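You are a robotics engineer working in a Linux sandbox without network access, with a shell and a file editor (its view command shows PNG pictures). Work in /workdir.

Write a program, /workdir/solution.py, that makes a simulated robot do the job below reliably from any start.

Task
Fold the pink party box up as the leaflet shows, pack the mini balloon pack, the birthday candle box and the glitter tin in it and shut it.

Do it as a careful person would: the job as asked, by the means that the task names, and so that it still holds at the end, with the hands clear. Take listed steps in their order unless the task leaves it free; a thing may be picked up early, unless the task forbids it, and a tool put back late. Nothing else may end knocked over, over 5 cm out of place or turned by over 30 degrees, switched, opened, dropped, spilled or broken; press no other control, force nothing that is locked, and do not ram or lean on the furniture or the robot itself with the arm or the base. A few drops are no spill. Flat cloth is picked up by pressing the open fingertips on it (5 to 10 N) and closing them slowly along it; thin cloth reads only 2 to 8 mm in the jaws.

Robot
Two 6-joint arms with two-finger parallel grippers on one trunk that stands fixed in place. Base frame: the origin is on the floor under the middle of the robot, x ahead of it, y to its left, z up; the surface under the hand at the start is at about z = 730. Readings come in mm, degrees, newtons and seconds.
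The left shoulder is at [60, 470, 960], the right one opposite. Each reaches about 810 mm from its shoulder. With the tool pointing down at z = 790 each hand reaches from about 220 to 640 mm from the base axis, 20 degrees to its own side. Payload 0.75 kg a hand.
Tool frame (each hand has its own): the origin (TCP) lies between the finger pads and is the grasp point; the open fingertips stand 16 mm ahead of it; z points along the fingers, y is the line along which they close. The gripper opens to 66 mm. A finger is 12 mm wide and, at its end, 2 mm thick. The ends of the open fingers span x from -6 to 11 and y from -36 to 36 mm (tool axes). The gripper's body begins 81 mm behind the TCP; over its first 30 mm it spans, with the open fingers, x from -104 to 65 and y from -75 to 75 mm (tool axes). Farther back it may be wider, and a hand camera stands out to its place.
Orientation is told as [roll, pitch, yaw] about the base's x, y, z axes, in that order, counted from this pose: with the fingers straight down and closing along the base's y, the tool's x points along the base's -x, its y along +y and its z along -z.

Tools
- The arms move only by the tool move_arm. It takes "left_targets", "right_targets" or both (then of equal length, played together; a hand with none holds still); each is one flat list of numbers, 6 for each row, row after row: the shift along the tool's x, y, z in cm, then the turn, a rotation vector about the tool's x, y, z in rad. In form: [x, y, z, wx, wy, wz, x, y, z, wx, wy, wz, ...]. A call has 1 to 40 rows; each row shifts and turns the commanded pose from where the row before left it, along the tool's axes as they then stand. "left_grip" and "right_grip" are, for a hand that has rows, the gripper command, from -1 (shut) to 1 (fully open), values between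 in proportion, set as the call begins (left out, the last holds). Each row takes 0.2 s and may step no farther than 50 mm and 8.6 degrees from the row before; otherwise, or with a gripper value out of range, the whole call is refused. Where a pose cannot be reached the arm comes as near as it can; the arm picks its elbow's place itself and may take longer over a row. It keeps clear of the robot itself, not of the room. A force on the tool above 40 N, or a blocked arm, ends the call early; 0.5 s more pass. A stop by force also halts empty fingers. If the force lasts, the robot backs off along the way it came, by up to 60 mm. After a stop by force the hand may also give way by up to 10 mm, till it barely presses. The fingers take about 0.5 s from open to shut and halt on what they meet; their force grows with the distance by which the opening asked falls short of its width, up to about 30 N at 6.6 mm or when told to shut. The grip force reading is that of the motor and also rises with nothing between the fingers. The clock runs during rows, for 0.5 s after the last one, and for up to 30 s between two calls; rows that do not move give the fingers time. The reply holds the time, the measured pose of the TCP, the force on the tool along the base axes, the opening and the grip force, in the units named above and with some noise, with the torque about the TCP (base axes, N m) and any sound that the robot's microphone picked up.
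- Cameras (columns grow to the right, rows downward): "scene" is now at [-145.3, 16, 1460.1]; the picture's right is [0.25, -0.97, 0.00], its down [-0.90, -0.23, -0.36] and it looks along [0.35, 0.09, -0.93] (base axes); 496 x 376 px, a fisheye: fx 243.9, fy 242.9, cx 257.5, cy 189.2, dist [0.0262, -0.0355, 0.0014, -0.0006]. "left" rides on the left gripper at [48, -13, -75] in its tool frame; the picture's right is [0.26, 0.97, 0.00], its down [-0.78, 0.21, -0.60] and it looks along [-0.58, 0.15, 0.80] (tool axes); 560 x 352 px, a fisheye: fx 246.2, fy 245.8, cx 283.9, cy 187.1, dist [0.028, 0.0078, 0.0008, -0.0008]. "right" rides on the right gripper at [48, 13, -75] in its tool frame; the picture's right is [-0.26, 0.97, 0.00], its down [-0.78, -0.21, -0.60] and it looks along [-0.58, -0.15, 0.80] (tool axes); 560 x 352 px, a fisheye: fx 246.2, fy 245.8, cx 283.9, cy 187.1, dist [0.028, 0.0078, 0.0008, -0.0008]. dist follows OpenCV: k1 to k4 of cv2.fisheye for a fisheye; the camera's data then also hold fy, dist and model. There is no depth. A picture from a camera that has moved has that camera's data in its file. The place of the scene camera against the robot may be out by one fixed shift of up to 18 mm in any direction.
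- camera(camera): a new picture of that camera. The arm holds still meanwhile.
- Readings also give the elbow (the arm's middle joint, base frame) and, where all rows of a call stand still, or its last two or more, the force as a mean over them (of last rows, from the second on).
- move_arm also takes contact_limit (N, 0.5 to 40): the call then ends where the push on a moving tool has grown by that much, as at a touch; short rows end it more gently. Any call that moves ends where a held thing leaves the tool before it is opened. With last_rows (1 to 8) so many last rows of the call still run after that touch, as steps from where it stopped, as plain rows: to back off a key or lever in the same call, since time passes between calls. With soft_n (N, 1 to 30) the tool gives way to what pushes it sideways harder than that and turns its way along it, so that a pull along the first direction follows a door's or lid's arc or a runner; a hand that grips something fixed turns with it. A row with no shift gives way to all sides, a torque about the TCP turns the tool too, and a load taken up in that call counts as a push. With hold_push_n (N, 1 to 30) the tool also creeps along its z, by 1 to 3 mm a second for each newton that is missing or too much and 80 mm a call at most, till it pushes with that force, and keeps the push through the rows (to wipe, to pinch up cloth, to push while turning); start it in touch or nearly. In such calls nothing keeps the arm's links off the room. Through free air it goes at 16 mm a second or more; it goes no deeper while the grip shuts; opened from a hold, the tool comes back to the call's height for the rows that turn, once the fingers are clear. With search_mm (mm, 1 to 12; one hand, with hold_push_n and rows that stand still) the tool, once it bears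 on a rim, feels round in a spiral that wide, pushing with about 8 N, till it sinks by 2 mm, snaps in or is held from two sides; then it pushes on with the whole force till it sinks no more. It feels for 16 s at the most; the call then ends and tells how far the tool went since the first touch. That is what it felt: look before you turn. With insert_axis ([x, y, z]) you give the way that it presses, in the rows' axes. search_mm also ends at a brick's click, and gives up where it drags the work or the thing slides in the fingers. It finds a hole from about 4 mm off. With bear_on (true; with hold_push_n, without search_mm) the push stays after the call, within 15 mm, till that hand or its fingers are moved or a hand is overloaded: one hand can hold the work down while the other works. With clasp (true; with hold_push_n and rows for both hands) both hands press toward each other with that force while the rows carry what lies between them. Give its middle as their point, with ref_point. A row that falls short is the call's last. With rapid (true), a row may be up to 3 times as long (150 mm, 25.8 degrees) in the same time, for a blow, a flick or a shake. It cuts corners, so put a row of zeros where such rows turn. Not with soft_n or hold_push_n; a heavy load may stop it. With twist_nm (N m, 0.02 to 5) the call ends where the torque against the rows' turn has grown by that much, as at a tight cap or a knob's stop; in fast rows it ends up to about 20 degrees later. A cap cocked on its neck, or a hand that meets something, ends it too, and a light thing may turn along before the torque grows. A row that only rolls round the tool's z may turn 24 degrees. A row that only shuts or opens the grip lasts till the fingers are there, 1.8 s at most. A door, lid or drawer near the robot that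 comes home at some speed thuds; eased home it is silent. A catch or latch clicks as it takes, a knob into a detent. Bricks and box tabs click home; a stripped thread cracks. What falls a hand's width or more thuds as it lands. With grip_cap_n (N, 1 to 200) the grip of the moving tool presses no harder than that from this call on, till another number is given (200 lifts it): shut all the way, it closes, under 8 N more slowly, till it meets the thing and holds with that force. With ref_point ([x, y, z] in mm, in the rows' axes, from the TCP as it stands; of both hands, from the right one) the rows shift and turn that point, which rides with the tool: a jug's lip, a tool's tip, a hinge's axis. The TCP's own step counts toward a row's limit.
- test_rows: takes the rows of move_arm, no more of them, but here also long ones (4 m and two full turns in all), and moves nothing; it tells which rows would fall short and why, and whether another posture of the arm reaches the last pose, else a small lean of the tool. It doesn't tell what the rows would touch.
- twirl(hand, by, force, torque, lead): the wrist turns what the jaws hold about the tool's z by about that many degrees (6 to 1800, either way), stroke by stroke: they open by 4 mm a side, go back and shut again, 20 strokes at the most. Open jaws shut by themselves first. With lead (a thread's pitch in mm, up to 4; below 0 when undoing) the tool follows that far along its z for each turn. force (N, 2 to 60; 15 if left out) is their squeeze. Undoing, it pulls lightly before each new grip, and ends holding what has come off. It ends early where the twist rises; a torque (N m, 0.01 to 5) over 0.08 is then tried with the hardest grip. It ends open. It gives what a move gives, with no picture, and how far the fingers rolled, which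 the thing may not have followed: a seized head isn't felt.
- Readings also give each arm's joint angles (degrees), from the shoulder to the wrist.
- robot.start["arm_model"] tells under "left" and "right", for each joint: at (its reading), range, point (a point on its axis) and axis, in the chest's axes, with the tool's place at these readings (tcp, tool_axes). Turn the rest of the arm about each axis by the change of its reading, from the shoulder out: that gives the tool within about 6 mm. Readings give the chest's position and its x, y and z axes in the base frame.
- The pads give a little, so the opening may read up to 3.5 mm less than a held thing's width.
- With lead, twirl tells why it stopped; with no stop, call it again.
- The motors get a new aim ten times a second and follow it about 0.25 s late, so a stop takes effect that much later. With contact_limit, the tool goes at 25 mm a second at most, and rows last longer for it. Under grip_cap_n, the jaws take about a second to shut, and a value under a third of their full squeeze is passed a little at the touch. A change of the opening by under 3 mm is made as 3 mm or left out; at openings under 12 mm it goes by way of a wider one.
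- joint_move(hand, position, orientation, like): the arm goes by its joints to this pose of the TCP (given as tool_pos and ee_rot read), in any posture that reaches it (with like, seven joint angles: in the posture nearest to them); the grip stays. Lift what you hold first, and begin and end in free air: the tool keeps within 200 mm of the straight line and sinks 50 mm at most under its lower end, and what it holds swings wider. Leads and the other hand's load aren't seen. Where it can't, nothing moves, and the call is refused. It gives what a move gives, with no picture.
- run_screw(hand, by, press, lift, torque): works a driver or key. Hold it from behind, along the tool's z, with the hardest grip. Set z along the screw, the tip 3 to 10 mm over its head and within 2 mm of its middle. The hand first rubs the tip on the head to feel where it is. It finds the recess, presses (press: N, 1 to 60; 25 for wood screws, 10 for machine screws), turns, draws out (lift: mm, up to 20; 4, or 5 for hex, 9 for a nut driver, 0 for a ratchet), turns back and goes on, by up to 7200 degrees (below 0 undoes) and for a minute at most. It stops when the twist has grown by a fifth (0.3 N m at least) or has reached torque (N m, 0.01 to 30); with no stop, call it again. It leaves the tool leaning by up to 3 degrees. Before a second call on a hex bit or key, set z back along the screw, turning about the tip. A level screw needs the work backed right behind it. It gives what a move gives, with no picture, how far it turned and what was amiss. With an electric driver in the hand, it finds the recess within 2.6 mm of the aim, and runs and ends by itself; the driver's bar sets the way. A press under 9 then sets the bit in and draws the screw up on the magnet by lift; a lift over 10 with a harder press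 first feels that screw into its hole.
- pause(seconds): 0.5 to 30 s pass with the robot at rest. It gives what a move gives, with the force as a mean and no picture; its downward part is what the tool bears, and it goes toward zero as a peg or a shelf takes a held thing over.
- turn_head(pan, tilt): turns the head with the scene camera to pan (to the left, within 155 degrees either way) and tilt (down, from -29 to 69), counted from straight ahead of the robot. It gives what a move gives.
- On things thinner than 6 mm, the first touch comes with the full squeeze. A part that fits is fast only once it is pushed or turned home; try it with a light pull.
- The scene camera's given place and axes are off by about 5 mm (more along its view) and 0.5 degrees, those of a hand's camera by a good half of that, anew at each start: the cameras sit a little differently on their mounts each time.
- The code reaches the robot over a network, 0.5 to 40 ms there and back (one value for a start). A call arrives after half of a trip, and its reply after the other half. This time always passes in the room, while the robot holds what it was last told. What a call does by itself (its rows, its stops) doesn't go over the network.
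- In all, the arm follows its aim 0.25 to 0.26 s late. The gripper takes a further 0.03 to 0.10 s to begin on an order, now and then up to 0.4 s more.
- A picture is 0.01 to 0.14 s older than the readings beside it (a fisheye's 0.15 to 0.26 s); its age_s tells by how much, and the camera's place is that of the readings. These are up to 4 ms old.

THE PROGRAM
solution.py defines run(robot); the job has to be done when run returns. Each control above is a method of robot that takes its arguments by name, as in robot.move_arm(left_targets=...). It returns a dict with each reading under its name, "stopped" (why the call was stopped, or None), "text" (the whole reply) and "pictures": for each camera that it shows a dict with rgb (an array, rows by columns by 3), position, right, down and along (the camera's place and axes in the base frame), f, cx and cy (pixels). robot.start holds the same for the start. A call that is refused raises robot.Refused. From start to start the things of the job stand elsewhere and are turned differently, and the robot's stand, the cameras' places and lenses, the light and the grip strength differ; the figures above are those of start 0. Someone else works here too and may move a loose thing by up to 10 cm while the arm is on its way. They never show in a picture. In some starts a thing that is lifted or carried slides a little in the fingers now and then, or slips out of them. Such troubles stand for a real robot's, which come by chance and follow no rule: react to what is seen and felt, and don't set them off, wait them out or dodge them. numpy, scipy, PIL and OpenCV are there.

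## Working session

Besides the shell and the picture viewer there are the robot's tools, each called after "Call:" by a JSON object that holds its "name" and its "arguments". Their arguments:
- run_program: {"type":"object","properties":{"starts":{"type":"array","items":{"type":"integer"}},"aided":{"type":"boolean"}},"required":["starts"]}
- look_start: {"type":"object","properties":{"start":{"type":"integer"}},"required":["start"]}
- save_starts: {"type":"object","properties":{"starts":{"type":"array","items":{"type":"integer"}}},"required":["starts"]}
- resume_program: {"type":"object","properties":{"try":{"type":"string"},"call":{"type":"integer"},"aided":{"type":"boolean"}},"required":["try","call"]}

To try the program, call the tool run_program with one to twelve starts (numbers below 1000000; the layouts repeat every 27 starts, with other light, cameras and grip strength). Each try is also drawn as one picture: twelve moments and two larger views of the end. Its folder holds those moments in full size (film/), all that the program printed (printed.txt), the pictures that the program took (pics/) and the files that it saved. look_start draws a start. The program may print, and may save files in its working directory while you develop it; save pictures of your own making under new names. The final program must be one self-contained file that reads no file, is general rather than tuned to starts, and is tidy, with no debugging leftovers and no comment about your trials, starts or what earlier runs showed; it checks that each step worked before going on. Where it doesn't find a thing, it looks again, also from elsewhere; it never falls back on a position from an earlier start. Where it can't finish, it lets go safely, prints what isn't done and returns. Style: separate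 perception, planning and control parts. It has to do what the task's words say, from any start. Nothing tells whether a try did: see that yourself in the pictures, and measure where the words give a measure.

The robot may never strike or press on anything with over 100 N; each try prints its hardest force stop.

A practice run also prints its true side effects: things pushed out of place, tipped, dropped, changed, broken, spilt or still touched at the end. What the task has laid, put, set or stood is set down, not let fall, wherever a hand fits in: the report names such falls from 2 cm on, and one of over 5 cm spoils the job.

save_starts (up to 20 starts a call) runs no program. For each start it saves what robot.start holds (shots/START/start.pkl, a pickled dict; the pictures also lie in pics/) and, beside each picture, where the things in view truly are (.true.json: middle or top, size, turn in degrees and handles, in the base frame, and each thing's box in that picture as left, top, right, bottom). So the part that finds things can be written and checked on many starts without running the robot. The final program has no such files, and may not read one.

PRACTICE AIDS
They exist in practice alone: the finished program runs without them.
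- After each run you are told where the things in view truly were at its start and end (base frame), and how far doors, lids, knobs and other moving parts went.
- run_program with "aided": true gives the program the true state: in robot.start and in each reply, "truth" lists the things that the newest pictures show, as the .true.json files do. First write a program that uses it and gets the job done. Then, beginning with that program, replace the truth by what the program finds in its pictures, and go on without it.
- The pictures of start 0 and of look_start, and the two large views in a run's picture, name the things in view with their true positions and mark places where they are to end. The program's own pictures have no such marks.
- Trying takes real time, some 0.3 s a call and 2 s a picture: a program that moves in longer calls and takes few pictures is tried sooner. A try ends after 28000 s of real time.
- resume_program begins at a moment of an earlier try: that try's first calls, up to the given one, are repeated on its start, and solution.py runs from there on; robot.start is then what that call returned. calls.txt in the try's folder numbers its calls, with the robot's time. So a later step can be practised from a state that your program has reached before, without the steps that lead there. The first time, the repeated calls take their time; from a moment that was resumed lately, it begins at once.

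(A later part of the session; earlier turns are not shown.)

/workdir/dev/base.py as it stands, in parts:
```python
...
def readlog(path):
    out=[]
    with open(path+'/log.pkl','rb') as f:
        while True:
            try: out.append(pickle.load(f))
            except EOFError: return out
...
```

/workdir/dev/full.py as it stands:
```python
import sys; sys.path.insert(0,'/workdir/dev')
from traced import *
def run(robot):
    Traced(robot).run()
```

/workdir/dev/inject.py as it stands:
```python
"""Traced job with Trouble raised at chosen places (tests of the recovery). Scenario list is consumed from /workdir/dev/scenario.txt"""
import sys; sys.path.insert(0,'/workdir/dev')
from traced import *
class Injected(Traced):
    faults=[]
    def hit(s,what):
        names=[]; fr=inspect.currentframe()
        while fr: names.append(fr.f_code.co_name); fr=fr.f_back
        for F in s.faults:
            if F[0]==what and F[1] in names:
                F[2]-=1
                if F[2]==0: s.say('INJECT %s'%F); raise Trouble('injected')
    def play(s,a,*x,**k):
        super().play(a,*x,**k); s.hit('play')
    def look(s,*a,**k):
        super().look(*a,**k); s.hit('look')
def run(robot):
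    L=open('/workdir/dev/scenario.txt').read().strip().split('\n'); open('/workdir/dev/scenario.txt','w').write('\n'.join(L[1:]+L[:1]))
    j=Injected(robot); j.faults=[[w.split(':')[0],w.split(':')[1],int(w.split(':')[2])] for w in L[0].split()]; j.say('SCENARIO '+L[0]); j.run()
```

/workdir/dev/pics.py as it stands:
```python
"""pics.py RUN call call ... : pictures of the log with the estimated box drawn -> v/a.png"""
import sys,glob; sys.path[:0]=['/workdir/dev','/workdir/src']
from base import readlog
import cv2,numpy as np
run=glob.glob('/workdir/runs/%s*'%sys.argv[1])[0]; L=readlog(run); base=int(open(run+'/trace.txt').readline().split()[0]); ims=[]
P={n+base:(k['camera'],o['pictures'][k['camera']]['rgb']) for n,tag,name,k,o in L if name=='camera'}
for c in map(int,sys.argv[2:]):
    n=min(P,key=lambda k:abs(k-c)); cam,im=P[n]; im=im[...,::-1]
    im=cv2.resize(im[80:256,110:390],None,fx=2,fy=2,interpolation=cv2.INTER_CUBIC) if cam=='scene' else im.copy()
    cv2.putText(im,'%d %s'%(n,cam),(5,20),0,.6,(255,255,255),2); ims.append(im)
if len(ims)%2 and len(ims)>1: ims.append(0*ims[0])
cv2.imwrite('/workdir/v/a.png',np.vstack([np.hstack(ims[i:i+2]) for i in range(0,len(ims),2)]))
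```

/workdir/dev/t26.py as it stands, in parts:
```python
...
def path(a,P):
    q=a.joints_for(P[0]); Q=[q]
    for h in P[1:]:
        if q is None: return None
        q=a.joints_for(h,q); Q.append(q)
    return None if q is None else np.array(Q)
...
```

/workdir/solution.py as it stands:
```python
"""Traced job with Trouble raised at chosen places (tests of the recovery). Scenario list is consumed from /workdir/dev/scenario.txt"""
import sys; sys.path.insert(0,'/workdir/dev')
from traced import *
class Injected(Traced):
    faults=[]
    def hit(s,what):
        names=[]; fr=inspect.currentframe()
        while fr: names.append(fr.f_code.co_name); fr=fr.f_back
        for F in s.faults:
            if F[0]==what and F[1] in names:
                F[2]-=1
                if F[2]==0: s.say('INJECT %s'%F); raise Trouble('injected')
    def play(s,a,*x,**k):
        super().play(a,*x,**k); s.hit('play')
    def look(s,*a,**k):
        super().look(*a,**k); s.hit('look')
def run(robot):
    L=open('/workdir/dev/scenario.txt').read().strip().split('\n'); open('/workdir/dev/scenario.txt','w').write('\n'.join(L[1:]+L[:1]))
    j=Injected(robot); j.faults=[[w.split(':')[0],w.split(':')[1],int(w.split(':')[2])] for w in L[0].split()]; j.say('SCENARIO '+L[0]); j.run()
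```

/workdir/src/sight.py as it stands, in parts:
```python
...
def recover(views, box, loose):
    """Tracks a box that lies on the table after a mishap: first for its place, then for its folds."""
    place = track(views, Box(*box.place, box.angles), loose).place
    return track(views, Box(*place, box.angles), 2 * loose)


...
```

```bash
cd /workdir; python3 - <<'E'
import sys,glob; sys.path[:0]=['dev','src']
from base import readlog
for d in sorted(glob.glob('runs/093*'))+sorted(glob.glob('runs/089*')):
    S=[k for n,t,name,k,o in readlog(d) if name=='note:seen']; k=S[-1]
    print(d,[round(float(k['box'][1][n]),1) for n in('back wall','lid','tuck flap','front wall')],[round(float(k['true'][1][n]),1) for n in('back wall','lid','tuck flap','front wall')])
E
python3 dev/pics.py 093_start111 647 649 650 651
```

```text
runs/093_start110 [90.0, 87.2, 84.2, 87.8] [91.1, 91.5, 88.0, 89.3]
runs/093_start111 [90.2, 86.0, 84.4, 90.1] [91.2, 91.3, 88.2, 89.2]
runs/093_start112 [89.2, 88.7, 86.2, 91.4] [91.3, 91.3, 88.3, 89.2]
runs/093_start113 [90.2, 87.7, 83.8, 90.6] [91.2, 91.5, 88.0, 89.3]
runs/089_start104 [89.4, 121.2, 89.2, 89.6] [91.3, 91.3, 88.2, 89.2]
runs/089_start82 [90.8, 89.0, 84.3, 90.2] [91.1, 91.4, 88.1, 89.2]
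runs/089_start83 [89.3, 118.5, 89.3, 90.2] [91.3, 91.3, 88.3, 89.1]
runs/089_start90 [88.6, 122.7, 89.3, 90.2] [91.3, 91.3, 88.2, 89.2]
runs/089_start92 [90.2, 86.3, 84.8, 90.3] [91.3, 91.3, 88.3, 89.1]
runs/089_start94 [90.5, 88.9, 84.4, 89.4] [91.1, 91.5, 88.0, 89.3]
runs/089_start97 [89.2, 120.4, 89.3, 90.0] [91.3, 91.3, 88.2, 89.2]
runs/089_start98 [89.5, 118.5, 89.1, 90.2] [91.2, 91.3, 88.2, 89.2]
```

View /workdir/v/a.png

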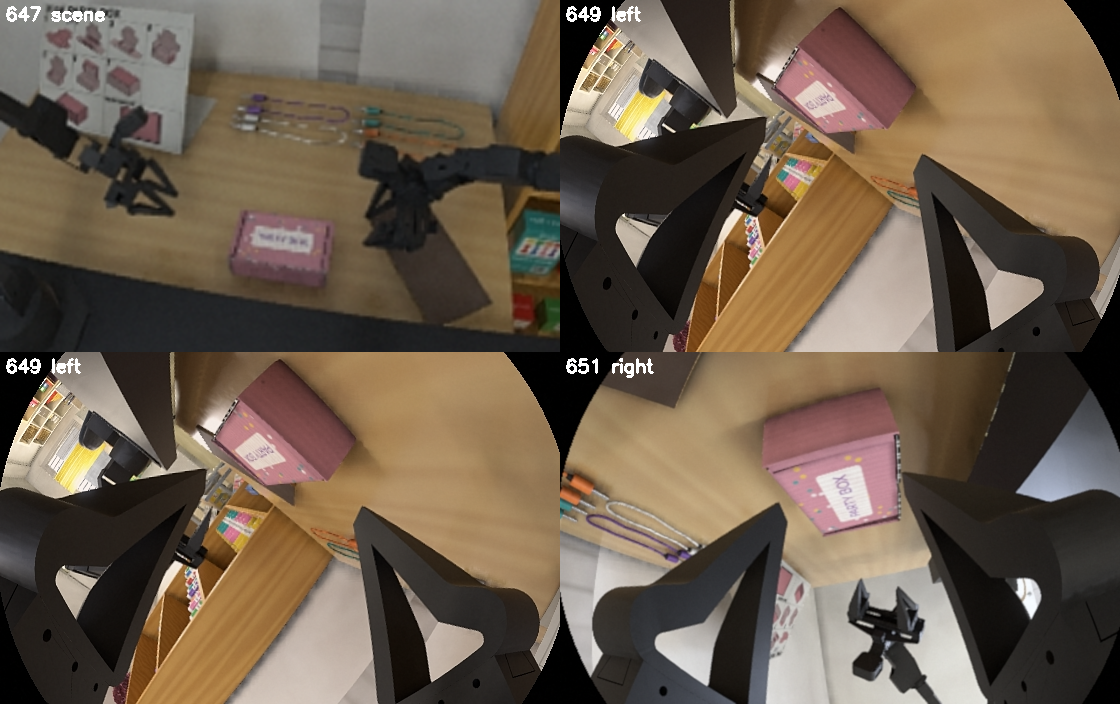

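```bash
cd /workdir; cp dev/full.py solution.py
cat dev/sum.sh
```

```text
#!/bin/bash
# sum.sh RUN : the notable lines of all traces of a run
for d in /workdir/runs/$1*; do echo "-- $(basename $d) $(tail -1 $d/trace.txt | cut -c1-30)"; grep -E "STOP|HEARD|CLEAR s|CLEAR t|OUT|SURVEY" $d/trace.txt | sed 's/STOP stopped in row/STOP/' | cut -c1-${2:-170}; done
```

Call:
{"name": "run_program", "arguments": {"starts": [120,121,122,123,124,125,126,127,128,129], "aided": true}}

```text
start 120: the program ran to its end; ended at 809 s after 501 calls; force stops 0; side effects: none; picture: runs/094_start120/film.png
truly, at the start (base frame, mm): pink party box middle [328.0, 201.0, 731.0], turned -101.0 degrees; mini balloon pack middle [354.0, -262.0, 747.0], turned -164.0 degrees; pink party box inside top [332.0, 200.0, 733.0], turned -101.0 degrees; birthday candle box middle [317.0, -96.0, 747.0], turned -171.0 degrees; glitter tin middle [335.0, -179.0, 747.0], turned -168.0 degrees; goods board middle [335.0, -179.0, 734.0], turned -168.0 degrees; pink party box right outer wall middle [306.0, 92.0, 731.0], turned to -0.0 degrees (shut 90.0, open 0.0); pink party box right back ear middle [384.0, 85.0, 731.0], turned to 0.0 degrees (shut 90.0, open 0.0); pink party box right wall top middle [300.0, 62.0, 731.0], turned to -0.0 degrees (shut 90.0, open 0.0); pink party box back wall middle [405.0, 185.0, 731.0], turned to -0.0 degrees (shut 90.0, open 0.0); pink party box right front ear middle [232.0, 116.0, 731.0], turned to -0.0 degrees (shut 90.0, open 0.0); pink party box right inner wall middle [294.0, 32.0, 731.0], turned to -0.0 degrees (shut 90.0, open 0.0); pink party box front wall middle [251.0, 216.0, 731.0], turned to 0.0 degrees (shut 90.0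, open 0.0); pink party box right lid wing middle [464.0, 79.0, 731.0], turned to 0.0 degrees (shut 90.0, open 0.0); pink party box lid middle [481.0, 170.0, 731.0], turned to -0.0 degrees (shut 90.0, open 0.0); pink party box left outer wall middle [350.0, 309.0, 731.0], turned to -0.0 degrees (shut 90.0, open 0.0)
truly, at the end (base frame, mm): pink party box inside top [327.0, 104.0, 733.0], turned -90.0 degrees; goods board middle [335.0, -179.0, 734.0], turned -168.0 degrees; pink party box right wall top middle [323.0, 23.0, 787.0], turned to 81.7 degrees (shut 90.0, open 0.0); pink party box right outer wall middle [323.0, 20.0, 759.0], turned to 89.5 degrees (shut 90.0, open 0.0); pink party box right inner wall middle [323.0, 27.0, 761.0], turned to 97.5 degrees (shut 90.0, open 0.0); pink party box right lid wing middle [323.0, 34.0, 764.0], turned to 95.7 degrees (shut 90.0, open 0.0); pink party box left wall top middle [324.0, 184.0, 787.0], turned to 83.9 degrees (shut 90.0, open 0.0); pink party box left outer wall middle [324.0, 187.0, 759.0], turned to 89.5 degrees (shut 90.0, open 0.0); pink party box left inner wall middle [324.0, 180.0, 761.0], turned to 95.3 degrees (shut 90.0, open 0.0); pink party box left front ear middle [294.0, 184.0, 758.0], turned to 89.4 degrees (shut 90.0, open 0.0); pink party box lid middle [324.0, 104.0, 784.0], turned to 91.3 degrees (shut 90.0, open 0.0); pink party box back wall middle [374.0, 103.0, 759.0], turned to 91.3 degrees (shut 90.0, open 0.0); pink party box tuck flap middle [274.0, 104.0, 758.0], turned to 88.3 degrees (shut 90.0, open 0.0); pink party box front wall middle [271.0, 104.0, 759.0], turned to 89.1 degrees (shut 90.0, open 0.0); link lead middle [640.0, -147.0, 733.0]; link plug middle [618.0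, -14.0, 738.0], turned 166.0 degrees
truly, parts that move: pink party box right outer wall turns from 90 (shut) to 0 (open) degrees: -0 at the start, -6.2 to 90.5 on the way, 89.5 at the end; pink party box right back ear turns from 90 (shut) to 0 (open) degrees: 0 at the start, -1.4 to 139.2 on the way, 89.4 at the end; pink party box right wall top turns from 90 (shut) to 0 (open) degrees: -0 at the start, -2.1 to 99.5 on the way, 81.7 at the end; pink party box back wall turns from 90 (shut) to 0 (open) degrees: -0 at the start, -0.2 to 136.3 on the way, 91.3 at the end; pink party box right front ear turns from 90 (shut) to 0 (open) degrees: -0 at the start, -4.6 to 135.8 on the way, 89.4 at the end; pink party box right inner wall turns from 90 (shut) to 0 (open) degrees: -0 at the start, -3.6 to 110.3 on the way, 97.5 at the end; pink party box front wall turns from 90 (shut) to 0 (open) degrees: 0 at the start, 0 to 138.1 on the way, 89.1 at the end; pink party box right lid wing turns from 90 (shut) to 0 (open) degrees: 0 at the start, -0.4 to 161.2 on the way, 95.7 at the end
The box is folded, packed and shut.

start 121: the program ran to its end; ended at 823 s after 514 calls; force stops 0; side effects: none; picture: runs/094_start121/film.png
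truly, at the start (base frame, mm): pink party box middle [399.0, 285.0, 731.0], turned -83.0 degrees; mini balloon pack middle [311.0, -128.0, 747.0], turned 111.0 degrees; pink party box inside top [403.0, 285.0, 733.0], turned -83.0 degrees; birthday candle box middle [474.0, -79.0, 747.0], turned 104.0 degrees; glitter tin middle [392.0, -103.0, 747.0], turned 107.0 degrees; goods board middle [392.0, -103.0, 734.0], turned 107.0 degrees; pink party box front wall middle [321.0, 276.0, 731.0], turned to 0.0 degrees (shut 90.0, open 0.0); pink party box right front ear middle [334.0, 174.0, 731.0], turned to -0.0 degrees (shut 90.0, open 0.0); pink party box right outer wall middle [412.0, 175.0, 731.0], turned to -0.0 degrees (shut 90.0, open 0.0); pink party box right wall top middle [416.0, 144.0, 731.0], turned to -0.0 degrees (shut 90.0, open 0.0); pink party box right inner wall middle [420.0, 114.0, 731.0], turned to -0.0 degrees (shut 90.0, open 0.0); pink party box left front ear middle [310.0, 377.0, 731.0], turned to -0.0 degrees (shut 90.0, open 0.0); pink party box back wall middle [478.0, 294.0, 731.0], turned to -0.0 degrees (shut 90.0, open 0.0); pink party box right back ear middle [488.0, 192.0, 731.0], turned to 0.0 degrees (shut 90.0, open 0.0); pink party box left outer wall middle [386.0, 395.0, 731.0], turned to -0.0 degrees (shut 90.0, open 0.0); pink party box left wall top middle [383.0, 426.0, 731.0], turned to -0.0 degrees (shut 90.0, open 0.0)
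truly, at the end (base frame, mm): pink party box inside top [326.0, 108.0, 733.0], turned -89.0 degrees; goods board middle [392.0, -103.0, 734.0], turned 107.0 degrees; pink party box right wall top middle [324.0, 27.0, 787.0], turned to 86.0 degrees (shut 90.0, open 0.0); pink party box right outer wall middle [324.0, 24.0, 759.0], turned to 89.5 degrees (shut 90.0, open 0.0); pink party box right inner wall middle [324.0, 31.0, 760.0], turned to 93.2 degrees (shut 90.0, open 0.0); pink party box right lid wing middle [324.0, 37.0, 764.0], turned to 93.6 degrees (shut 90.0, open 0.0); pink party box left wall top middle [320.0, 188.0, 787.0], turned to 84.5 degrees (shut 90.0, open 0.0); pink party box left outer wall middle [320.0, 191.0, 759.0], turned to 89.5 degrees (shut 90.0, open 0.0); pink party box left inner wall middle [320.0, 184.0, 760.0], turned to 94.7 degrees (shut 90.0, open 0.0); pink party box left front ear middle [291.0, 187.0, 758.0], turned to 89.4 degrees (shut 90.0, open 0.0); pink party box lid middle [322.0, 108.0, 784.0], turned to 91.3 degrees (shut 90.0, open 0.0); pink party box back wall middle [373.0, 109.0, 759.0], turned to 91.3 degrees (shut 90.0, open 0.0); pink party box tuck flap middle [273.0, 107.0, 758.0], turned to 88.2 degrees (shut 90.0, open 0.0); pink party box front wall middle [270.0, 107.0, 759.0], turned to 89.1 degrees (shut 90.0, open 0.0); bubble tub middle [618.0, -417.0, 1172.0], turned -89.0 degrees; confetti tube middle [620.0, -424.0, 845.0], turned -95.0 degrees
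truly, parts that move: pink party box front wall turns from 90 (shut) to 0 (open) degrees: 0 at the start, 0 to 138.5 on the way, 89.1 at the end; pink party box right front ear turns from 90 (shut) to 0 (open) degrees: -0 at the start, -5.1 to 135.4 on the way, 89.5 at the end; pink party box right outer wall turns from 90 (shut) to 0 (open) degrees: -0 at the start, -6.5 to 90.5 on the way, 89.5 at the end; pink party box right wall top turns from 90 (shut) to 0 (open) degrees: -0 at the start, -1.7 to 99.5 on the way, 86 at the end; pink party box right inner wall turns from 90 (shut) to 0 (open) degrees: -0 at the start, -3.3 to 110.3 on the way, 93.2 at the end; pink party box left front ear turns from 90 (shut) to 0 (open) degrees: -0 at the start, -5.1 to 139.6 on the way, 89.4 at the end; pink party box back wall turns from 90 (shut) to 0 (open) degrees: -0 at the start, -0.2 to 135.2 on the way, 91.3 at the end; pink party box right back ear turns from 90 (shut) to 0 (open) degrees: 0 at the start, -0.9 to 140.3 on the way, 89.5 at the end
The box is folded, packed and shut.

start 122: the program ran to its end; ended at 832 s after 504 calls; force stops 0; side effects: none; picture: runs/094_start122/film.png
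truly, at the start (base frame, mm): pink party box middle [437.0, 256.0, 731.0], turned -75.0 degrees; mini balloon pack middle [417.0, -91.0, 747.0], turned 102.0 degrees; pink party box inside top [441.0, 257.0, 733.0], turned -75.0 degrees; birthday candle box middle [585.0, -68.0, 747.0], turned 95.0 degrees; glitter tin middle [501.0, -80.0, 747.0], turned 98.0 degrees; pink party box left outer wall middle [408.0, 363.0, 731.0], turned to -0.0 degrees (shut 90.0, open 0.0); pink party box left front ear middle [336.0, 335.0, 731.0], turned to -0.0 degrees (shut 90.0, open 0.0); pink party box front wall middle [361.0, 236.0, 731.0], turned to 0.0 degrees (shut 90.0, open 0.0); pink party box left wall top middle [400.0, 393.0, 731.0], turned to -0.0 degrees (shut 90.0, open 0.0); pink party box left inner wall middle [393.0, 422.0, 731.0], turned to -0.0 degrees (shut 90.0, open 0.0); pink party box left back ear middle [486.0, 375.0, 731.0], turned to 0.0 degrees (shut 90.0, open 0.0); pink party box back wall middle [513.0, 276.0, 731.0], turned to -0.0 degrees (shut 90.0, open 0.0); pink party box right front ear middle [388.0, 137.0, 731.0], turned to -0.0 degrees (shut 90.0, open 0.0); pink party box right outer wall middle [465.0, 149.0, 731.0], turned to -0.0 degrees (shut 90.0, open 0.0); pink party box left lid wing middle [565.0, 385.0, 731.0], turned to 0.0 degrees (shut 90.0, open 0.0); pink party box right back ear middle [538.0, 177.0, 731.0], turned to 0.0 degrees (shut 90.0, open 0.0)
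truly, at the end (base frame, mm): pink party box inside top [327.0, 106.0, 733.0], turned -89.0 degrees; pink party box right wall top middle [324.0, 26.0, 787.0], turned to 89.6 degrees (shut 90.0, open 0.0); pink party box right outer wall middle [324.0, 23.0, 759.0], turned to 89.5 degrees (shut 90.0, open 0.0); pink party box right lid wing middle [324.0, 36.0, 764.0], turned to 94.7 degrees (shut 90.0, open 0.0); pink party box right inner wall middle [324.0, 30.0, 760.0], turned to 89.6 degrees (shut 90.0, open 0.0); pink party box left wall top middle [322.0, 187.0, 787.0], turned to 85.4 degrees (shut 90.0, open 0.0); goods board middle [501.0, -80.0, 734.0], turned 98.0 degrees; pink party box left outer wall middle [322.0, 190.0, 759.0], turned to 89.5 degrees (shut 90.0, open 0.0); pink party box left inner wall middle [322.0, 183.0, 760.0], turned to 93.8 degrees (shut 90.0, open 0.0); pink party box lid middle [323.0, 106.0, 784.0], turned to 91.2 degrees (shut 90.0, open 0.0); pink party box left front ear middle [293.0, 186.0, 758.0], turned to 89.4 degrees (shut 90.0, open 0.0); pink party box back wall middle [374.0, 107.0, 759.0], turned to 91.3 degrees (shut 90.0, open 0.0); pink party box tuck flap middle [274.0, 106.0, 758.0], turned to 88.3 degrees (shut 90.0, open 0.0); pink party box front wall middle [271.0, 106.0, 759.0], turned to 89.1 degrees (shut 90.0, open 0.0)
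truly, parts that move: pink party box left outer wall turns from 90 (shut) to 0 (open) degrees: -0 at the start, -0.1 to 90.5 on the way, 89.5 at the end; pink party box left front ear turns from 90 (shut) to 0 (open) degrees: -0 at the start, -5.4 to 138.5 on the way, 89.4 at the end; pink party box front wall turns from 90 (shut) to 0 (open) degrees: 0 at the start, 0 to 138.6 on the way, 89.1 at the end; pink party box left wall top turns from 90 (shut) to 0 (open) degrees: -0 at the start, -0 to 99.1 on the way, 85.4 at the end; pink party box left inner wall turns from 90 (shut) to 0 (open) degrees: -0 at the start, -2.9 to 110.2 on the way, 93.8 at the end; pink party box left back ear turns from 90 (shut) to 0 (open) degrees: 0 at the start, -1 to 143.6 on the way, 89.4 at the end; pink party box back wall turns from 90 (shut) to 0 (open) degrees: -0 at the start, -0.2 to 135.1 on the way, 91.3 at the end; pink party box right front ear turns from 90 (shut) to 0 (open) degrees: -0 at the start, -5.4 to 138.2 on the way, 89.4 at the end
The box is folded, packed and shut.

start 123: the program ran to its end; ended at 839 s after 522 calls; force stops 0; side effects: none; picture: runs/094_start123/film.png
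truly, at the start (base frame, mm): pink party box middle [342.0, 213.0, 731.0], turned -75.0 degrees; mini balloon pack middle [525.0, -195.0, 747.0], turned -121.0 degrees; pink party box inside top [346.0, 215.0, 733.0], turned -75.0 degrees; birthday candle box middle [387.0, -97.0, 747.0], turned -128.0 degrees; glitter tin middle [456.0, -146.0, 747.0], turned -125.0 degrees; pink party box right front ear middle [293.0, 95.0, 731.0], turned to -0.0 degrees (shut 90.0, open 0.0); pink party box right outer wall middle [371.0, 106.0, 731.0], turned to -0.0 degrees (shut 90.0, open 0.0); pink party box front wall middle [266.0, 193.0, 731.0], turned to 0.0 degrees (shut 90.0, open 0.0); pink party box right wall top middle [379.0, 76.0, 731.0], turned to -0.0 degrees (shut 90.0, open 0.0); goods board middle [456.0, -146.0, 734.0], turned -125.0 degrees; pink party box right inner wall middle [386.0, 48.0, 731.0], turned to -0.0 degrees (shut 90.0, open 0.0); pink party box right back ear middle [443.0, 135.0, 731.0], turned to 0.0 degrees (shut 90.0, open 0.0); pink party box back wall middle [418.0, 234.0, 731.0], turned to -0.0 degrees (shut 90.0, open 0.0); pink party box left front ear middle [240.0, 292.0, 731.0], turned to -0.0 degrees (shut 90.0, open 0.0); pink party box left outer wall middle [313.0, 321.0, 731.0], turned to -0.0 degrees (shut 90.0, open 0.0); pink party box left back ear middle [390.0, 332.0, 731.0], turned to 0.0 degrees (shut 90.0, open 0.0)
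truly, at the end (base frame, mm): pink party box inside top [329.0, 104.0, 733.0], turned -90.0 degrees; pink party box right wall top middle [325.0, 24.0, 787.0], turned to 81.5 degrees (shut 90.0, open 0.0); goods board middle [456.0, -146.0, 734.0], turned -125.0 degrees; pink party box right outer wall middle [325.0, 20.0, 759.0], turned to 89.5 degrees (shut 90.0, open 0.0); pink party box right inner wall middle [325.0, 27.0, 761.0], turned to 97.6 degrees (shut 90.0, open 0.0); pink party box right lid wing middle [326.0, 34.0, 764.0], turned to 96.4 degrees (shut 90.0, open 0.0); pink party box left wall top middle [325.0, 184.0, 787.0], turned to 83.2 degrees (shut 90.0, open 0.0); pink party box left outer wall middle [325.0, 187.0, 759.0], turned to 89.5 degrees (shut 90.0, open 0.0); pink party box left inner wall middle [325.0, 180.0, 761.0], turned to 96.0 degrees (shut 90.0, open 0.0); pink party box left front ear middle [296.0, 184.0, 758.0], turned to 89.4 degrees (shut 90.0, open 0.0); pink party box lid middle [326.0, 104.0, 784.0], turned to 91.5 degrees (shut 90.0, open 0.0); pink party box back wall middle [376.0, 104.0, 759.0], turned to 91.0 degrees (shut 90.0, open 0.0); pink party box tuck flap middle [276.0, 104.0, 758.0], turned to 88.0 degrees (shut 90.0, open 0.0); pink party box front wall middle [273.0, 104.0, 759.0], turned to 89.3 degrees (shut 90.0, open 0.0)
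truly, parts that move: pink party box right front ear turns from 90 (shut) to 0 (open) degrees: -0 at the start, -5.9 to 135.5 on the way, 89.4 at the end; pink party box right outer wall turns from 90 (shut) to 0 (open) degrees: -0 at the start, -5.9 to 90.5 on the way, 89.5 at the end; pink party box front wall turns from 90 (shut) to 0 (open) degrees: 0 at the start, 0 to 138.9 on the way, 89.3 at the end; pink party box right wall top turns from 90 (shut) to 0 (open) degrees: -0 at the start, -4.3 to 99.5 on the way, 81.5 at the end; pink party box right inner wall turns from 90 (shut) to 0 (open) degrees: -0 at the start, -3.3 to 107.4 on the way, 97.6 at the end; pink party box right back ear turns from 90 (shut) to 0 (open) degrees: 0 at the start, -1.2 to 136.9 on the way, 89.4 at the end; pink party box back wall turns from 90 (shut) to 0 (open) degrees: -0 at the start, -0.2 to 135.2 on the way, 91 at the end; pink party box left front ear turns from 90 (shut) to 0 (open) degrees: -0 at the start, -5.9 to 141 on the way, 89.4 at the end
The box is folded, packed and shut.

start 124: the program ran to its end; ended at 814 s after 513 calls; force stops 0; side effects: none; picture: runs/094_start124/film.png
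truly, at the start (base frame, mm): pink party box middle [321.0, 210.0, 731.0], turned -90.0 degrees; mini balloon pack middle [383.0, -71.0, 747.0], turned 13.0 degrees; pink party box inside top [325.0, 210.0, 733.0], turned -90.0 degrees; birthday candle box middle [411.0, -238.0, 747.0], turned 6.0 degrees; glitter tin middle [397.0, -155.0, 747.0], turned 9.0 degrees; goods board middle [397.0, -155.0, 734.0], turned 9.0 degrees; pink party box back wall middle [400.0, 210.0, 731.0], turned to -0.0 degrees (shut 90.0, open 0.0); pink party box right back ear middle [399.0, 108.0, 731.0], turned to 0.0 degrees (shut 90.0, open 0.0); pink party box right outer wall middle [322.0, 99.0, 731.0], turned to -0.0 degrees (shut 90.0, open 0.0); pink party box lid middle [477.0, 211.0, 731.0], turned to -0.0 degrees (shut 90.0, open 0.0); pink party box right inner wall middle [322.0, 38.0, 731.0], turned to -0.0 degrees (shut 90.0, open 0.0); pink party box right lid wing middle [479.0, 119.0, 731.0], turned to 0.0 degrees (shut 90.0, open 0.0); pink party box right wall top middle [322.0, 68.0, 731.0], turned to -0.0 degrees (shut 90.0, open 0.0); pink party box left back ear middle [398.0, 313.0, 731.0], turned to 0.0 degrees (shut 90.0, open 0.0); pink party box front wall middle [242.0, 209.0, 731.0], turned to 0.0 degrees (shut 90.0, open 0.0); pink party box right front ear middle [244.0, 107.0, 731.0], turned to -0.0 degrees (shut 90.0, open 0.0)
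truly, at the end (base frame, mm): pink party box inside top [320.0, 109.0, 733.0], turned -90.0 degrees; goods board middle [397.0, -155.0, 734.0], turned 9.0 degrees; pink party box right wall top middle [316.0, 28.0, 787.0], turned to 82.5 degrees (shut 90.0, open 0.0); pink party box right outer wall middle [316.0, 25.0, 759.0], turned to 89.5 degrees (shut 90.0, open 0.0); pink party box right lid wing middle [316.0, 38.0, 766.0], turned to 94.6 degrees (shut 90.0, open 0.0); pink party box right inner wall middle [316.0, 32.0, 761.0], turned to 96.6 degrees (shut 90.0, open 0.0); pink party box left wall top middle [315.0, 189.0, 787.0], turned to 85.1 degrees (shut 90.0, open 0.0); pink party box left outer wall middle [315.0, 192.0, 759.0], turned to 89.5 degrees (shut 90.0, open 0.0); pink party box left lid wing middle [315.0, 178.0, 766.0], turned to 96.9 degrees (shut 90.0, open 0.0); pink party box left inner wall middle [315.0, 185.0, 760.0], turned to 94.1 degrees (shut 90.0, open 0.0); pink party box lid middle [316.0, 109.0, 786.0], turned to 89.3 degrees (shut 90.0, open 0.0); pink party box tuck flap middle [267.0, 108.0, 762.0], turned to 90.3 degrees (shut 90.0, open 0.0); pink party box back wall middle [367.0, 109.0, 759.0], turned to 91.3 degrees (shut 90.0, open 0.0); pink party box front wall middle [264.0, 108.0, 759.0], turned to 89.1 degrees (shut 90.0, open 0.0); box leaflet middle [600.0, 560.0, 863.0], turned -96.0 degrees; link lead middle [640.0, -147.0, 733.0]
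truly, parts that move: pink party box back wall turns from 90 (shut) to 0 (open) degrees: -0 at the start, -0.5 to 135.4 on the way, 91.3 at the end; pink party box right back ear turns from 90 (shut) to 0 (open) degrees: 0 at the start, -1.1 to 137.3 on the way, 89.5 at the end; pink party box right outer wall turns from 90 (shut) to 0 (open) degrees: -0 at the start, -6.1 to 90.5 on the way, 89.5 at the end; pink party box lid turns from 90 (shut) to 0 (open) degrees: -0 at the start, -1.1 to 89.3 on the way, 89.3 at the end; pink party box right inner wall turns from 90 (shut) to 0 (open) degrees: -0 at the start, -2.9 to 109.4 on the way, 96.6 at the end; pink party box right lid wing turns from 90 (shut) to 0 (open) degrees: 0 at the start, -1.4 to 159.4 on the way, 94.6 at the end; pink party box right wall top turns from 90 (shut) to 0 (open) degrees: -0 at the start, -2 to 99.5 on the way, 82.5 at the end; pink party box left back ear turns from 90 (shut) to 0 (open) degrees: 0 at the start, -1.2 to 139.8 on the way, 89.4 at the end
The box is folded, packed and shut.

start 125: the program ran to its end; ended at 833 s after 518 calls; force stops 0; side effects: none; picture: runs/094_start125/film.png
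truly, at the start (base frame, mm): pink party box middle [240.0, 206.0, 731.0], turned -88.0 degrees; mini balloon pack middle [327.0, -94.0, 747.0], turned 46.0 degrees; pink party box inside top [244.0, 207.0, 733.0], turned -88.0 degrees; birthday candle box middle [441.0, -220.0, 747.0], turned 39.0 degrees; glitter tin middle [384.0, -157.0, 747.0], turned 42.0 degrees; pink party box right back ear middle [320.0, 106.0, 731.0], turned to 0.0 degrees (shut 90.0, open 0.0); goods board middle [384.0, -157.0, 734.0], turned 42.0 degrees; pink party box back wall middle [319.0, 209.0, 731.0], turned to -0.0 degrees (shut 90.0, open 0.0); pink party box right lid wing middle [400.0, 119.0, 731.0], turned to 0.0 degrees (shut 90.0, open 0.0); pink party box right outer wall middle [243.0, 95.0, 731.0], turned to -0.0 degrees (shut 90.0, open 0.0); pink party box lid middle [397.0, 211.0, 731.0], turned to -0.0 degrees (shut 90.0, open 0.0); pink party box right wall top middle [244.0, 65.0, 731.0], turned to -0.0 degrees (shut 90.0, open 0.0); pink party box right inner wall middle [245.0, 35.0, 731.0], turned to -0.0 degrees (shut 90.0, open 0.0); pink party box right front ear middle [165.0, 102.0, 731.0], turned to -0.0 degrees (shut 90.0, open 0.0); pink party box tuck flap middle [470.0, 213.0, 731.0], turned to -0.0 degrees (shut 90.0, open 0.0); pink party box left back ear middle [315.0, 311.0, 731.0], turned to 0.0 degrees (shut 90.0, open 0.0)
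truly, at the end (base frame, mm): pink party box inside top [323.0, 104.0, 733.0], turned -89.0 degrees; goods board middle [384.0, -157.0, 734.0], turned 42.0 degrees; pink party box right wall top middle [319.0, 24.0, 787.0], turned to 82.6 degrees (shut 90.0, open 0.0); pink party box right outer wall middle [319.0, 20.0, 759.0], turned to 89.5 degrees (shut 90.0, open 0.0); pink party box right inner wall middle [319.0, 27.0, 761.0], turned to 96.6 degrees (shut 90.0, open 0.0); pink party box right lid wing middle [320.0, 34.0, 764.0], turned to 94.6 degrees (shut 90.0, open 0.0); pink party box left wall top middle [318.0, 184.0, 787.0], turned to 83.7 degrees (shut 90.0, open 0.0); pink party box left outer wall middle [318.0, 187.0, 759.0], turned to 89.5 degrees (shut 90.0, open 0.0); pink party box left inner wall middle [318.0, 180.0, 761.0], turned to 95.5 degrees (shut 90.0, open 0.0); pink party box left front ear middle [288.0, 184.0, 758.0], turned to 89.4 degrees (shut 90.0, open 0.0); pink party box lid middle [319.0, 104.0, 784.0], turned to 91.3 degrees (shut 90.0, open 0.0); pink party box back wall middle [369.0, 104.0, 759.0], turned to 91.3 degrees (shut 90.0, open 0.0); pink party box tuck flap middle [270.0, 103.0, 758.0], turned to 88.2 degrees (shut 90.0, open 0.0); pink party box front wall middle [267.0, 103.0, 759.0], turned to 89.2 degrees (shut 90.0, open 0.0); box leaflet middle [622.0, 530.0, 863.0], turned -99.0 degrees; link lead middle [640.0, -147.0, 733.0]
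truly, parts that move: pink party box right back ear turns from 90 (shut) to 0 (open) degrees: 0 at the start, -1 to 138.3 on the way, 89.5 at the end; pink party box back wall turns from 90 (shut) to 0 (open) degrees: -0 at the start, -0.4 to 135.2 on the way, 91.3 at the end; pink party box right lid wing turns from 90 (shut) to 0 (open) degrees: 0 at the start, -1.8 to 159.4 on the way, 94.6 at the end; pink party box right outer wall turns from 90 (shut) to 0 (open) degrees: -0 at the start, -6.7 to 90.5 on the way, 89.5 at the end; pink party box lid turns from 90 (shut) to 0 (open) degrees: -0 at the start, -1.3 to 91.3 on the way, 91.3 at the end; pink party box right wall top turns from 90 (shut) to 0 (open) degrees: -0 at the start, -2 to 99.5 on the way, 82.6 at the end; pink party box right inner wall turns from 90 (shut) to 0 (open) degrees: -0 at the start, -3.4 to 109.8 on the way, 96.6 at the end; pink party box right front ear turns from 90 (shut) to 0 (open) degrees: -0 at the start, -5.6 to 136.3 on the way, 89.5 at the end
The box is folded, packed and shut.

start 126: the program ran to its end; ended at 804 s after 504 calls; force stops 0; side effects: none; picture: runs/094_start126/film.png
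truly, at the start (base frame, mm): pink party box middle [416.0, 221.0, 731.0], turned -68.0 degrees; mini balloon pack middle [519.0, -100.0, 747.0], turned -83.0 degrees; pink party box inside top [420.0, 223.0, 733.0], turned -68.0 degrees; birthday candle box middle [350.0, -110.0, 747.0], turned -90.0 degrees; glitter tin middle [434.0, -105.0, 747.0], turned -87.0 degrees; pink party box front wall middle [343.0, 191.0, 731.0], turned to 0.0 degrees (shut 90.0, open 0.0); pink party box right front ear middle [383.0, 97.0, 731.0], turned to -0.0 degrees (shut 90.0, open 0.0); pink party box left front ear middle [305.0, 286.0, 731.0], turned to -0.0 degrees (shut 90.0, open 0.0); pink party box right outer wall middle [458.0, 119.0, 731.0], turned to -0.0 degrees (shut 90.0, open 0.0); pink party box left outer wall middle [374.0, 324.0, 731.0], turned to -0.0 degrees (shut 90.0, open 0.0); pink party box back wall middle [489.0, 252.0, 731.0], turned to -0.0 degrees (shut 90.0, open 0.0); goods board middle [434.0, -105.0, 734.0], turned -87.0 degrees; pink party box right wall top middle [470.0, 90.0, 731.0], turned to -0.0 degrees (shut 90.0, open 0.0); pink party box left wall top middle [362.0, 353.0, 731.0], turned to -0.0 degrees (shut 90.0, open 0.0); pink party box right back ear middle [527.0, 156.0, 731.0], turned to 0.0 degrees (shut 90.0, open 0.0); pink party box left back ear middle [449.0, 346.0, 731.0], turned to 0.0 degrees (shut 90.0, open 0.0)
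truly, at the end (base frame, mm): pink party box inside top [321.0, 104.0, 733.0], turned -92.0 degrees; pink party box right wall top middle [315.0, 24.0, 787.0], turned to 83.6 degrees (shut 90.0, open 0.0); goods board middle [434.0, -105.0, 734.0], turned -87.0 degrees; pink party box right outer wall middle [315.0, 21.0, 759.0], turned to 89.5 degrees (shut 90.0, open 0.0); pink party box right inner wall middle [315.0, 28.0, 761.0], turned to 95.6 degrees (shut 90.0, open 0.0); pink party box right lid wing middle [316.0, 34.0, 764.0], turned to 95.4 degrees (shut 90.0, open 0.0); pink party box left wall top middle [320.0, 184.0, 787.0], turned to 83.9 degrees (shut 90.0, open 0.0); pink party box left outer wall middle [320.0, 188.0, 759.0], turned to 89.5 degrees (shut 90.0, open 0.0); pink party box lid middle [318.0, 104.0, 784.0], turned to 91.3 degrees (shut 90.0, open 0.0); pink party box left inner wall middle [320.0, 181.0, 761.0], turned to 95.3 degrees (shut 90.0, open 0.0); pink party box left front ear middle [290.0, 185.0, 758.0], turned to 89.4 degrees (shut 90.0, open 0.0); pink party box back wall middle [368.0, 103.0, 759.0], turned to 91.3 degrees (shut 90.0, open 0.0); pink party box tuck flap middle [268.0, 106.0, 758.0], turned to 88.3 degrees (shut 90.0, open 0.0); pink party box front wall middle [265.0, 106.0, 759.0], turned to 89.1 degrees (shut 90.0, open 0.0)
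truly, parts that move: pink party box front wall turns from 90 (shut) to 0 (open) degrees: 0 at the start, 0 to 138.7 on the way, 89.1 at the end; pink party box right front ear turns from 90 (shut) to 0 (open) degrees: -0 at the start, -5.5 to 138 on the way, 89.4 at the end; pink party box left front ear turns from 90 (shut) to 0 (open) degrees: -0 at the start, -5.5 to 138.8 on the way, 89.4 at the end; pink party box right outer wall turns from 90 (shut) to 0 (open) degrees: -0 at the start, -6.3 to 90.5 on the way, 89.5 at the end; pink party box left outer wall turns from 90 (shut) to 0 (open) degrees: -0 at the start, -0.1 to 90.5 on the way, 89.5 at the end; pink party box back wall turns from 90 (shut) to 0 (open) degrees: -0 at the start, -0.2 to 136.3 on the way, 91.3 at the end; pink party box right wall top turns from 90 (shut) to 0 (open) degrees: -0 at the start, -1.2 to 99.4 on the way, 83.6 at the end; pink party box left wall top turns from 90 (shut) to 0 (open) degrees: -0 at the start, -0 to 98.8 on the way, 83.9 at the end
The box is folded, packed and shut.

start 127: the program ran to its end; ended at 813 s after 501 calls; force stops 0; side effects: none; picture: runs/094_start127/film.png
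truly, at the start (base frame, mm): pink party box middle [303.0, 259.0, 731.0], turned -81.0 degrees; mini balloon pack middle [361.0, -43.0, 747.0], turned -3.0 degrees; pink party box inside top [307.0, 260.0, 733.0], turned -81.0 degrees; birthday candle box middle [339.0, -212.0, 747.0], turned -10.0 degrees; glitter tin middle [350.0, -127.0, 747.0], turned -7.0 degrees; pink party box back wall middle [381.0, 271.0, 731.0], turned to -0.0 degrees (shut 90.0, open 0.0); pink party box lid middle [458.0, 283.0, 731.0], turned to -0.0 degrees (shut 90.0, open 0.0); goods board middle [350.0, -127.0, 734.0], turned -7.0 degrees; pink party box right back ear middle [396.0, 170.0, 731.0], turned to 0.0 degrees (shut 90.0, open 0.0); pink party box right lid wing middle [472.0, 192.0, 731.0], turned to 0.0 degrees (shut 90.0, open 0.0); pink party box left back ear middle [364.0, 372.0, 731.0], turned to 0.0 degrees (shut 90.0, open 0.0); pink party box left lid wing middle [444.0, 374.0, 731.0], turned to 0.0 degrees (shut 90.0, open 0.0); pink party box right inner wall middle [330.0, 89.0, 731.0], turned to -0.0 degrees (shut 90.0, open 0.0); pink party box right outer wall middle [320.0, 149.0, 731.0], turned to -0.0 degrees (shut 90.0, open 0.0); pink party box tuck flap middle [530.0, 295.0, 731.0], turned to -0.0 degrees (shut 90.0, open 0.0); pink party box left outer wall middle [286.0, 369.0, 731.0], turned to -0.0 degrees (shut 90.0, open 0.0)
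truly, at the end (base frame, mm): pink party box inside top [325.0, 108.0, 733.0], turned -88.0 degrees; goods board middle [350.0, -128.0, 734.0], turned -7.0 degrees; pink party box right wall top middle [323.0, 28.0, 787.0], turned to 82.0 degrees (shut 90.0, open 0.0); pink party box right outer wall middle [323.0, 24.0, 759.0], turned to 89.5 degrees (shut 90.0, open 0.0); pink party box right lid wing middle [323.0, 37.0, 766.0], turned to 94.8 degrees (shut 90.0, open 0.0); pink party box right inner wall middle [323.0, 31.0, 761.0], turned to 97.2 degrees (shut 90.0, open 0.0); pink party box left wall top middle [318.0, 188.0, 787.0], turned to 84.1 degrees (shut 90.0, open 0.0); pink party box left outer wall middle [318.0, 191.0, 759.0], turned to 89.5 degrees (shut 90.0, open 0.0); pink party box left inner wall middle [318.0, 184.0, 761.0], turned to 95.1 degrees (shut 90.0, open 0.0); pink party box left front ear middle [289.0, 187.0, 758.0], turned to 89.4 degrees (shut 90.0, open 0.0); pink party box lid middle [321.0, 108.0, 785.0], turned to 89.9 degrees (shut 90.0, open 0.0); pink party box tuck flap middle [272.0, 106.0, 760.0], turned to 89.6 degrees (shut 90.0, open 0.0); pink party box back wall middle [371.0, 109.0, 759.0], turned to 91.2 degrees (shut 90.0, open 0.0); pink party box front wall middle [269.0, 106.0, 759.0], turned to 89.1 degrees (shut 90.0, open 0.0); bubble tub middle [618.0, -417.0, 1172.0], turned -89.0 degrees; confetti tube middle [620.0, -424.0, 845.0], turned -95.0 degrees
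truly, parts that move: pink party box back wall turns from 90 (shut) to 0 (open) degrees: -0 at the start, -0.1 to 136.4 on the way, 91.2 at the end; pink party box lid turns from 90 (shut) to 0 (open) degrees: -0 at the start, -1.2 to 89.9 on the way, 89.9 at the end; pink party box right back ear turns from 90 (shut) to 0 (open) degrees: 0 at the start, -1.3 to 141.8 on the way, 90 at the end; pink party box right lid wing turns from 90 (shut) to 0 (open) degrees: 0 at the start, -0.1 to 159.6 on the way, 94.8 at the end; pink party box left back ear turns from 90 (shut) to 0 (open) degrees: 0 at the start, -2.4 to 143.4 on the way, 89.4 at the end; pink party box left lid wing turns from 90 (shut) to 0 (open) degrees: 0 at the start, -4.5 to 164.1 on the way, 97.6 at the end; pink party box right inner wall turns from 90 (shut) to 0 (open) degrees: -0 at the start, -3 to 109.2 on the way, 97.2 at the end; pink party box right outer wall turns from 90 (shut) to 0 (open) degrees: -0 at the start, -5.9 to 90.5 on the way, 89.5 at the end
The box is folded, packed and shut.

start 128: the program ran to its end; ended at 869 s after 527 calls; force stops 0; side effects: none; picture: runs/094_start128/film.png
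truly, at the start (base frame, mm): pink party box middle [380.0, 270.0, 731.0], turned -89.0 degrees; mini balloon pack middle [297.0, -88.0, 747.0], turned 92.0 degrees; pink party box inside top [384.0, 271.0, 733.0], turned -89.0 degrees; birthday candle box middle [467.0, -94.0, 747.0], turned 85.0 degrees; glitter tin middle [382.0, -91.0, 747.0], turned 88.0 degrees; goods board middle [382.0, -91.0, 734.0], turned 88.0 degrees; pink party box left back ear middle [456.0, 374.0, 731.0], turned to 0.0 degrees (shut 90.0, open 0.0); pink party box left outer wall middle [378.0, 381.0, 731.0], turned to -0.0 degrees (shut 90.0, open 0.0); pink party box left wall top middle [378.0, 412.0, 731.0], turned to -0.0 degrees (shut 90.0, open 0.0); pink party box left lid wing middle [536.0, 365.0, 731.0], turned to 0.0 degrees (shut 90.0, open 0.0); pink party box left inner wall middle [377.0, 442.0, 731.0], turned to -0.0 degrees (shut 90.0, open 0.0); pink party box back wall middle [460.0, 272.0, 731.0], turned to -0.0 degrees (shut 90.0, open 0.0); pink party box right inner wall middle [383.0, 99.0, 731.0], turned to -0.0 degrees (shut 90.0, open 0.0); pink party box lid middle [537.0, 273.0, 731.0], turned to -0.0 degrees (shut 90.0, open 0.0); pink party box left front ear middle [301.0, 371.0, 731.0], turned to -0.0 degrees (shut 90.0, open 0.0); pink party box right wall top middle [383.0, 129.0, 731.0], turned to -0.0 degrees (shut 90.0, open 0.0)
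truly, at the end (base frame, mm): pink party box inside top [329.0, 100.0, 733.0], turned -88.0 degrees; pink party box right wall top middle [328.0, 20.0, 787.0], turned to 81.5 degrees (shut 90.0, open 0.0); goods board middle [382.0, -91.0, 734.0], turned 88.0 degrees; pink party box right outer wall middle [328.0, 17.0, 759.0], turned to 89.5 degrees (shut 90.0, open 0.0); pink party box right inner wall middle [328.0, 24.0, 761.0], turned to 97.6 degrees (shut 90.0, open 0.0); pink party box right lid wing middle [328.0, 30.0, 764.0], turned to 94.1 degrees (shut 90.0, open 0.0); pink party box left wall top middle [322.0, 180.0, 787.0], turned to 83.9 degrees (shut 90.0, open 0.0); pink party box left outer wall middle [322.0, 184.0, 759.0], turned to 89.5 degrees (shut 90.0, open 0.0); pink party box left inner wall middle [322.0, 177.0, 761.0], turned to 95.3 degrees (shut 90.0, open 0.0); pink party box left front ear middle [293.0, 179.0, 758.0], turned to 89.4 degrees (shut 90.0, open 0.0); pink party box lid middle [326.0, 100.0, 784.0], turned to 91.5 degrees (shut 90.0, open 0.0); pink party box back wall middle [376.0, 102.0, 759.0], turned to 91.2 degrees (shut 90.0, open 0.0); pink party box front wall middle [273.0, 98.0, 759.0], turned to 89.3 degrees (shut 90.0, open 0.0); pink party box tuck flap middle [276.0, 99.0, 758.0], turned to 88.0 degrees (shut 90.0, open 0.0); bubble tub middle [618.0, -417.0, 1172.0], turned -89.0 degrees; confetti tube middle [620.0, -424.0, 845.0], turned -95.0 degrees
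truly, parts that move: pink party box left back ear turns from 90 (shut) to 0 (open) degrees: 0 at the start, -1.2 to 142 on the way, 89.4 at the end; pink party box left outer wall turns from 90 (shut) to 0 (open) degrees: -0 at the start, -0.2 to 90.5 on the way, 89.5 at the end; pink party box left wall top turns from 90 (shut) to 0 (open) degrees: -0 at the start, -0.1 to 99.5 on the way, 83.9 at the end; pink party box left lid wing turns from 90 (shut) to 0 (open) degrees: 0 at the start, -1.4 to 160.6 on the way, 95.4 at the end; pink party box left inner wall turns from 90 (shut) to 0 (open) degrees: -0 at the start, -2.8 to 109.5 on the way, 95.3 at the end; pink party box back wall turns from 90 (shut) to 0 (open) degrees: -0 at the start, -0.1 to 135.1 on the way, 91.2 at the end; pink party box right inner wall turns from 90 (shut) to 0 (open) degrees: -0 at the start, -2.8 to 109.4 on the way, 97.6 at the end; pink party box lid turns from 90 (shut) to 0 (open) degrees: -0 at the start, -1.1 to 91.5 on the way, 91.5 at the end
Trouble in shutting the lid: the left arm does not reach [272. 129. 780.]
The box is folded, packed and shut.

start 129: the program ran to its end; ended at 820 s after 503 calls; force stops 0; side effects: none; picture: runs/094_start129/film.png
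truly, at the start (base frame, mm): pink party box middle [297.0, 240.0, 731.0], turned -78.0 degrees; mini balloon pack middle [410.0, -115.0, 747.0], turned -81.0 degrees; pink party box inside top [301.0, 241.0, 733.0], turned -78.0 degrees; birthday candle box middle [241.0, -131.0, 747.0], turned -88.0 degrees; glitter tin middle [326.0, -123.0, 747.0], turned -85.0 degrees; pink party box back wall middle [374.0, 256.0, 731.0], turned to -0.0 degrees (shut 90.0, open 0.0); pink party box lid middle [450.0, 273.0, 731.0], turned to -0.0 degrees (shut 90.0, open 0.0); pink party box right back ear middle [394.0, 156.0, 731.0], turned to 0.0 degrees (shut 90.0, open 0.0); pink party box right lid wing middle [470.0, 183.0, 731.0], turned to 0.0 degrees (shut 90.0, open 0.0); pink party box left back ear middle [351.0, 356.0, 731.0], turned to 0.0 degrees (shut 90.0, open 0.0); pink party box left lid wing middle [431.0, 363.0, 731.0], turned to 0.0 degrees (shut 90.0, open 0.0); pink party box right outer wall middle [320.0, 131.0, 731.0], turned to -0.0 degrees (shut 90.0, open 0.0); pink party box tuck flap middle [522.0, 288.0, 731.0], turned to -0.0 degrees (shut 90.0, open 0.0); pink party box left outer wall middle [274.0, 348.0, 731.0], turned to -0.0 degrees (shut 90.0, open 0.0); pink party box right wall top middle [327.0, 101.0, 731.0], turned to -0.0 degrees (shut 90.0, open 0.0); pink party box front wall middle [220.0, 223.0, 731.0], turned to 0.0 degrees (shut 90.0, open 0.0)
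truly, at the end (base frame, mm): pink party box inside top [322.0, 106.0, 733.0], turned -90.0 degrees; goods board middle [326.0, -123.0, 734.0], turned -85.0 degrees; pink party box right wall top middle [319.0, 25.0, 787.0], turned to 84.1 degrees (shut 90.0, open 0.0); pink party box right outer wall middle [319.0, 22.0, 759.0], turned to 89.5 degrees (shut 90.0, open 0.0); pink party box right inner wall middle [319.0, 29.0, 761.0], turned to 95.1 degrees (shut 90.0, open 0.0); pink party box right lid wing middle [319.0, 36.0, 764.0], turned to 96.4 degrees (shut 90.0, open 0.0); pink party box left wall top middle [318.0, 186.0, 787.0], turned to 84.0 degrees (shut 90.0, open 0.0); pink party box left outer wall middle [318.0, 189.0, 759.0], turned to 89.5 degrees (shut 90.0, open 0.0); pink party box lid middle [319.0, 106.0, 784.0], turned to 91.3 degrees (shut 90.0, open 0.0); pink party box left inner wall middle [318.0, 182.0, 761.0], turned to 95.2 degrees (shut 90.0, open 0.0); pink party box left front ear middle [288.0, 186.0, 758.0], turned to 89.4 degrees (shut 90.0, open 0.0); pink party box back wall middle [369.0, 106.0, 759.0], turned to 91.2 degrees (shut 90.0, open 0.0); pink party box tuck flap middle [269.0, 105.0, 758.0], turned to 88.2 degrees (shut 90.0, open 0.0); pink party box front wall middle [266.0, 105.0, 759.0], turned to 89.2 degrees (shut 90.0, open 0.0); link lead middle [640.0, -147.0, 733.0]; link plug middle [618.0, -14.0, 738.0], turned 166.0 degrees
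truly, parts that move: pink party box back wall turns from 90 (shut) to 0 (open) degrees: -0 at the start, -0.4 to 135.7 on the way, 91.2 at the end; pink party box lid turns from 90 (shut) to 0 (open) degrees: -0 at the start, -1.2 to 91.3 on the way, 91.3 at the end; pink party box right back ear turns from 90 (shut) to 0 (open) degrees: 0 at the start, -1.3 to 138.7 on the way, 89.4 at the end; pink party box right lid wing turns from 90 (shut) to 0 (open) degrees: 0 at the start, -1.1 to 163.1 on the way, 96.4 at the end; pink party box left back ear turns from 90 (shut) to 0 (open) degrees: 0 at the start, -1.5 to 142.3 on the way, 89.4 at the end; pink party box left lid wing turns from 90 (shut) to 0 (open) degrees: 0 at the start, -1.8 to 159.5 on the way, 94.7 at the end; pink party box right outer wall turns from 90 (shut) to 0 (open) degrees: -0 at the start, -6.3 to 90.5 on the way, 89.5 at the end; pink party box tuck flap turns from 90 (shut) to 0 (open) degrees: -0 at the start, -0 to 105.9 on the way, 88.2 at the end
The box is folded, packed and shut.
```

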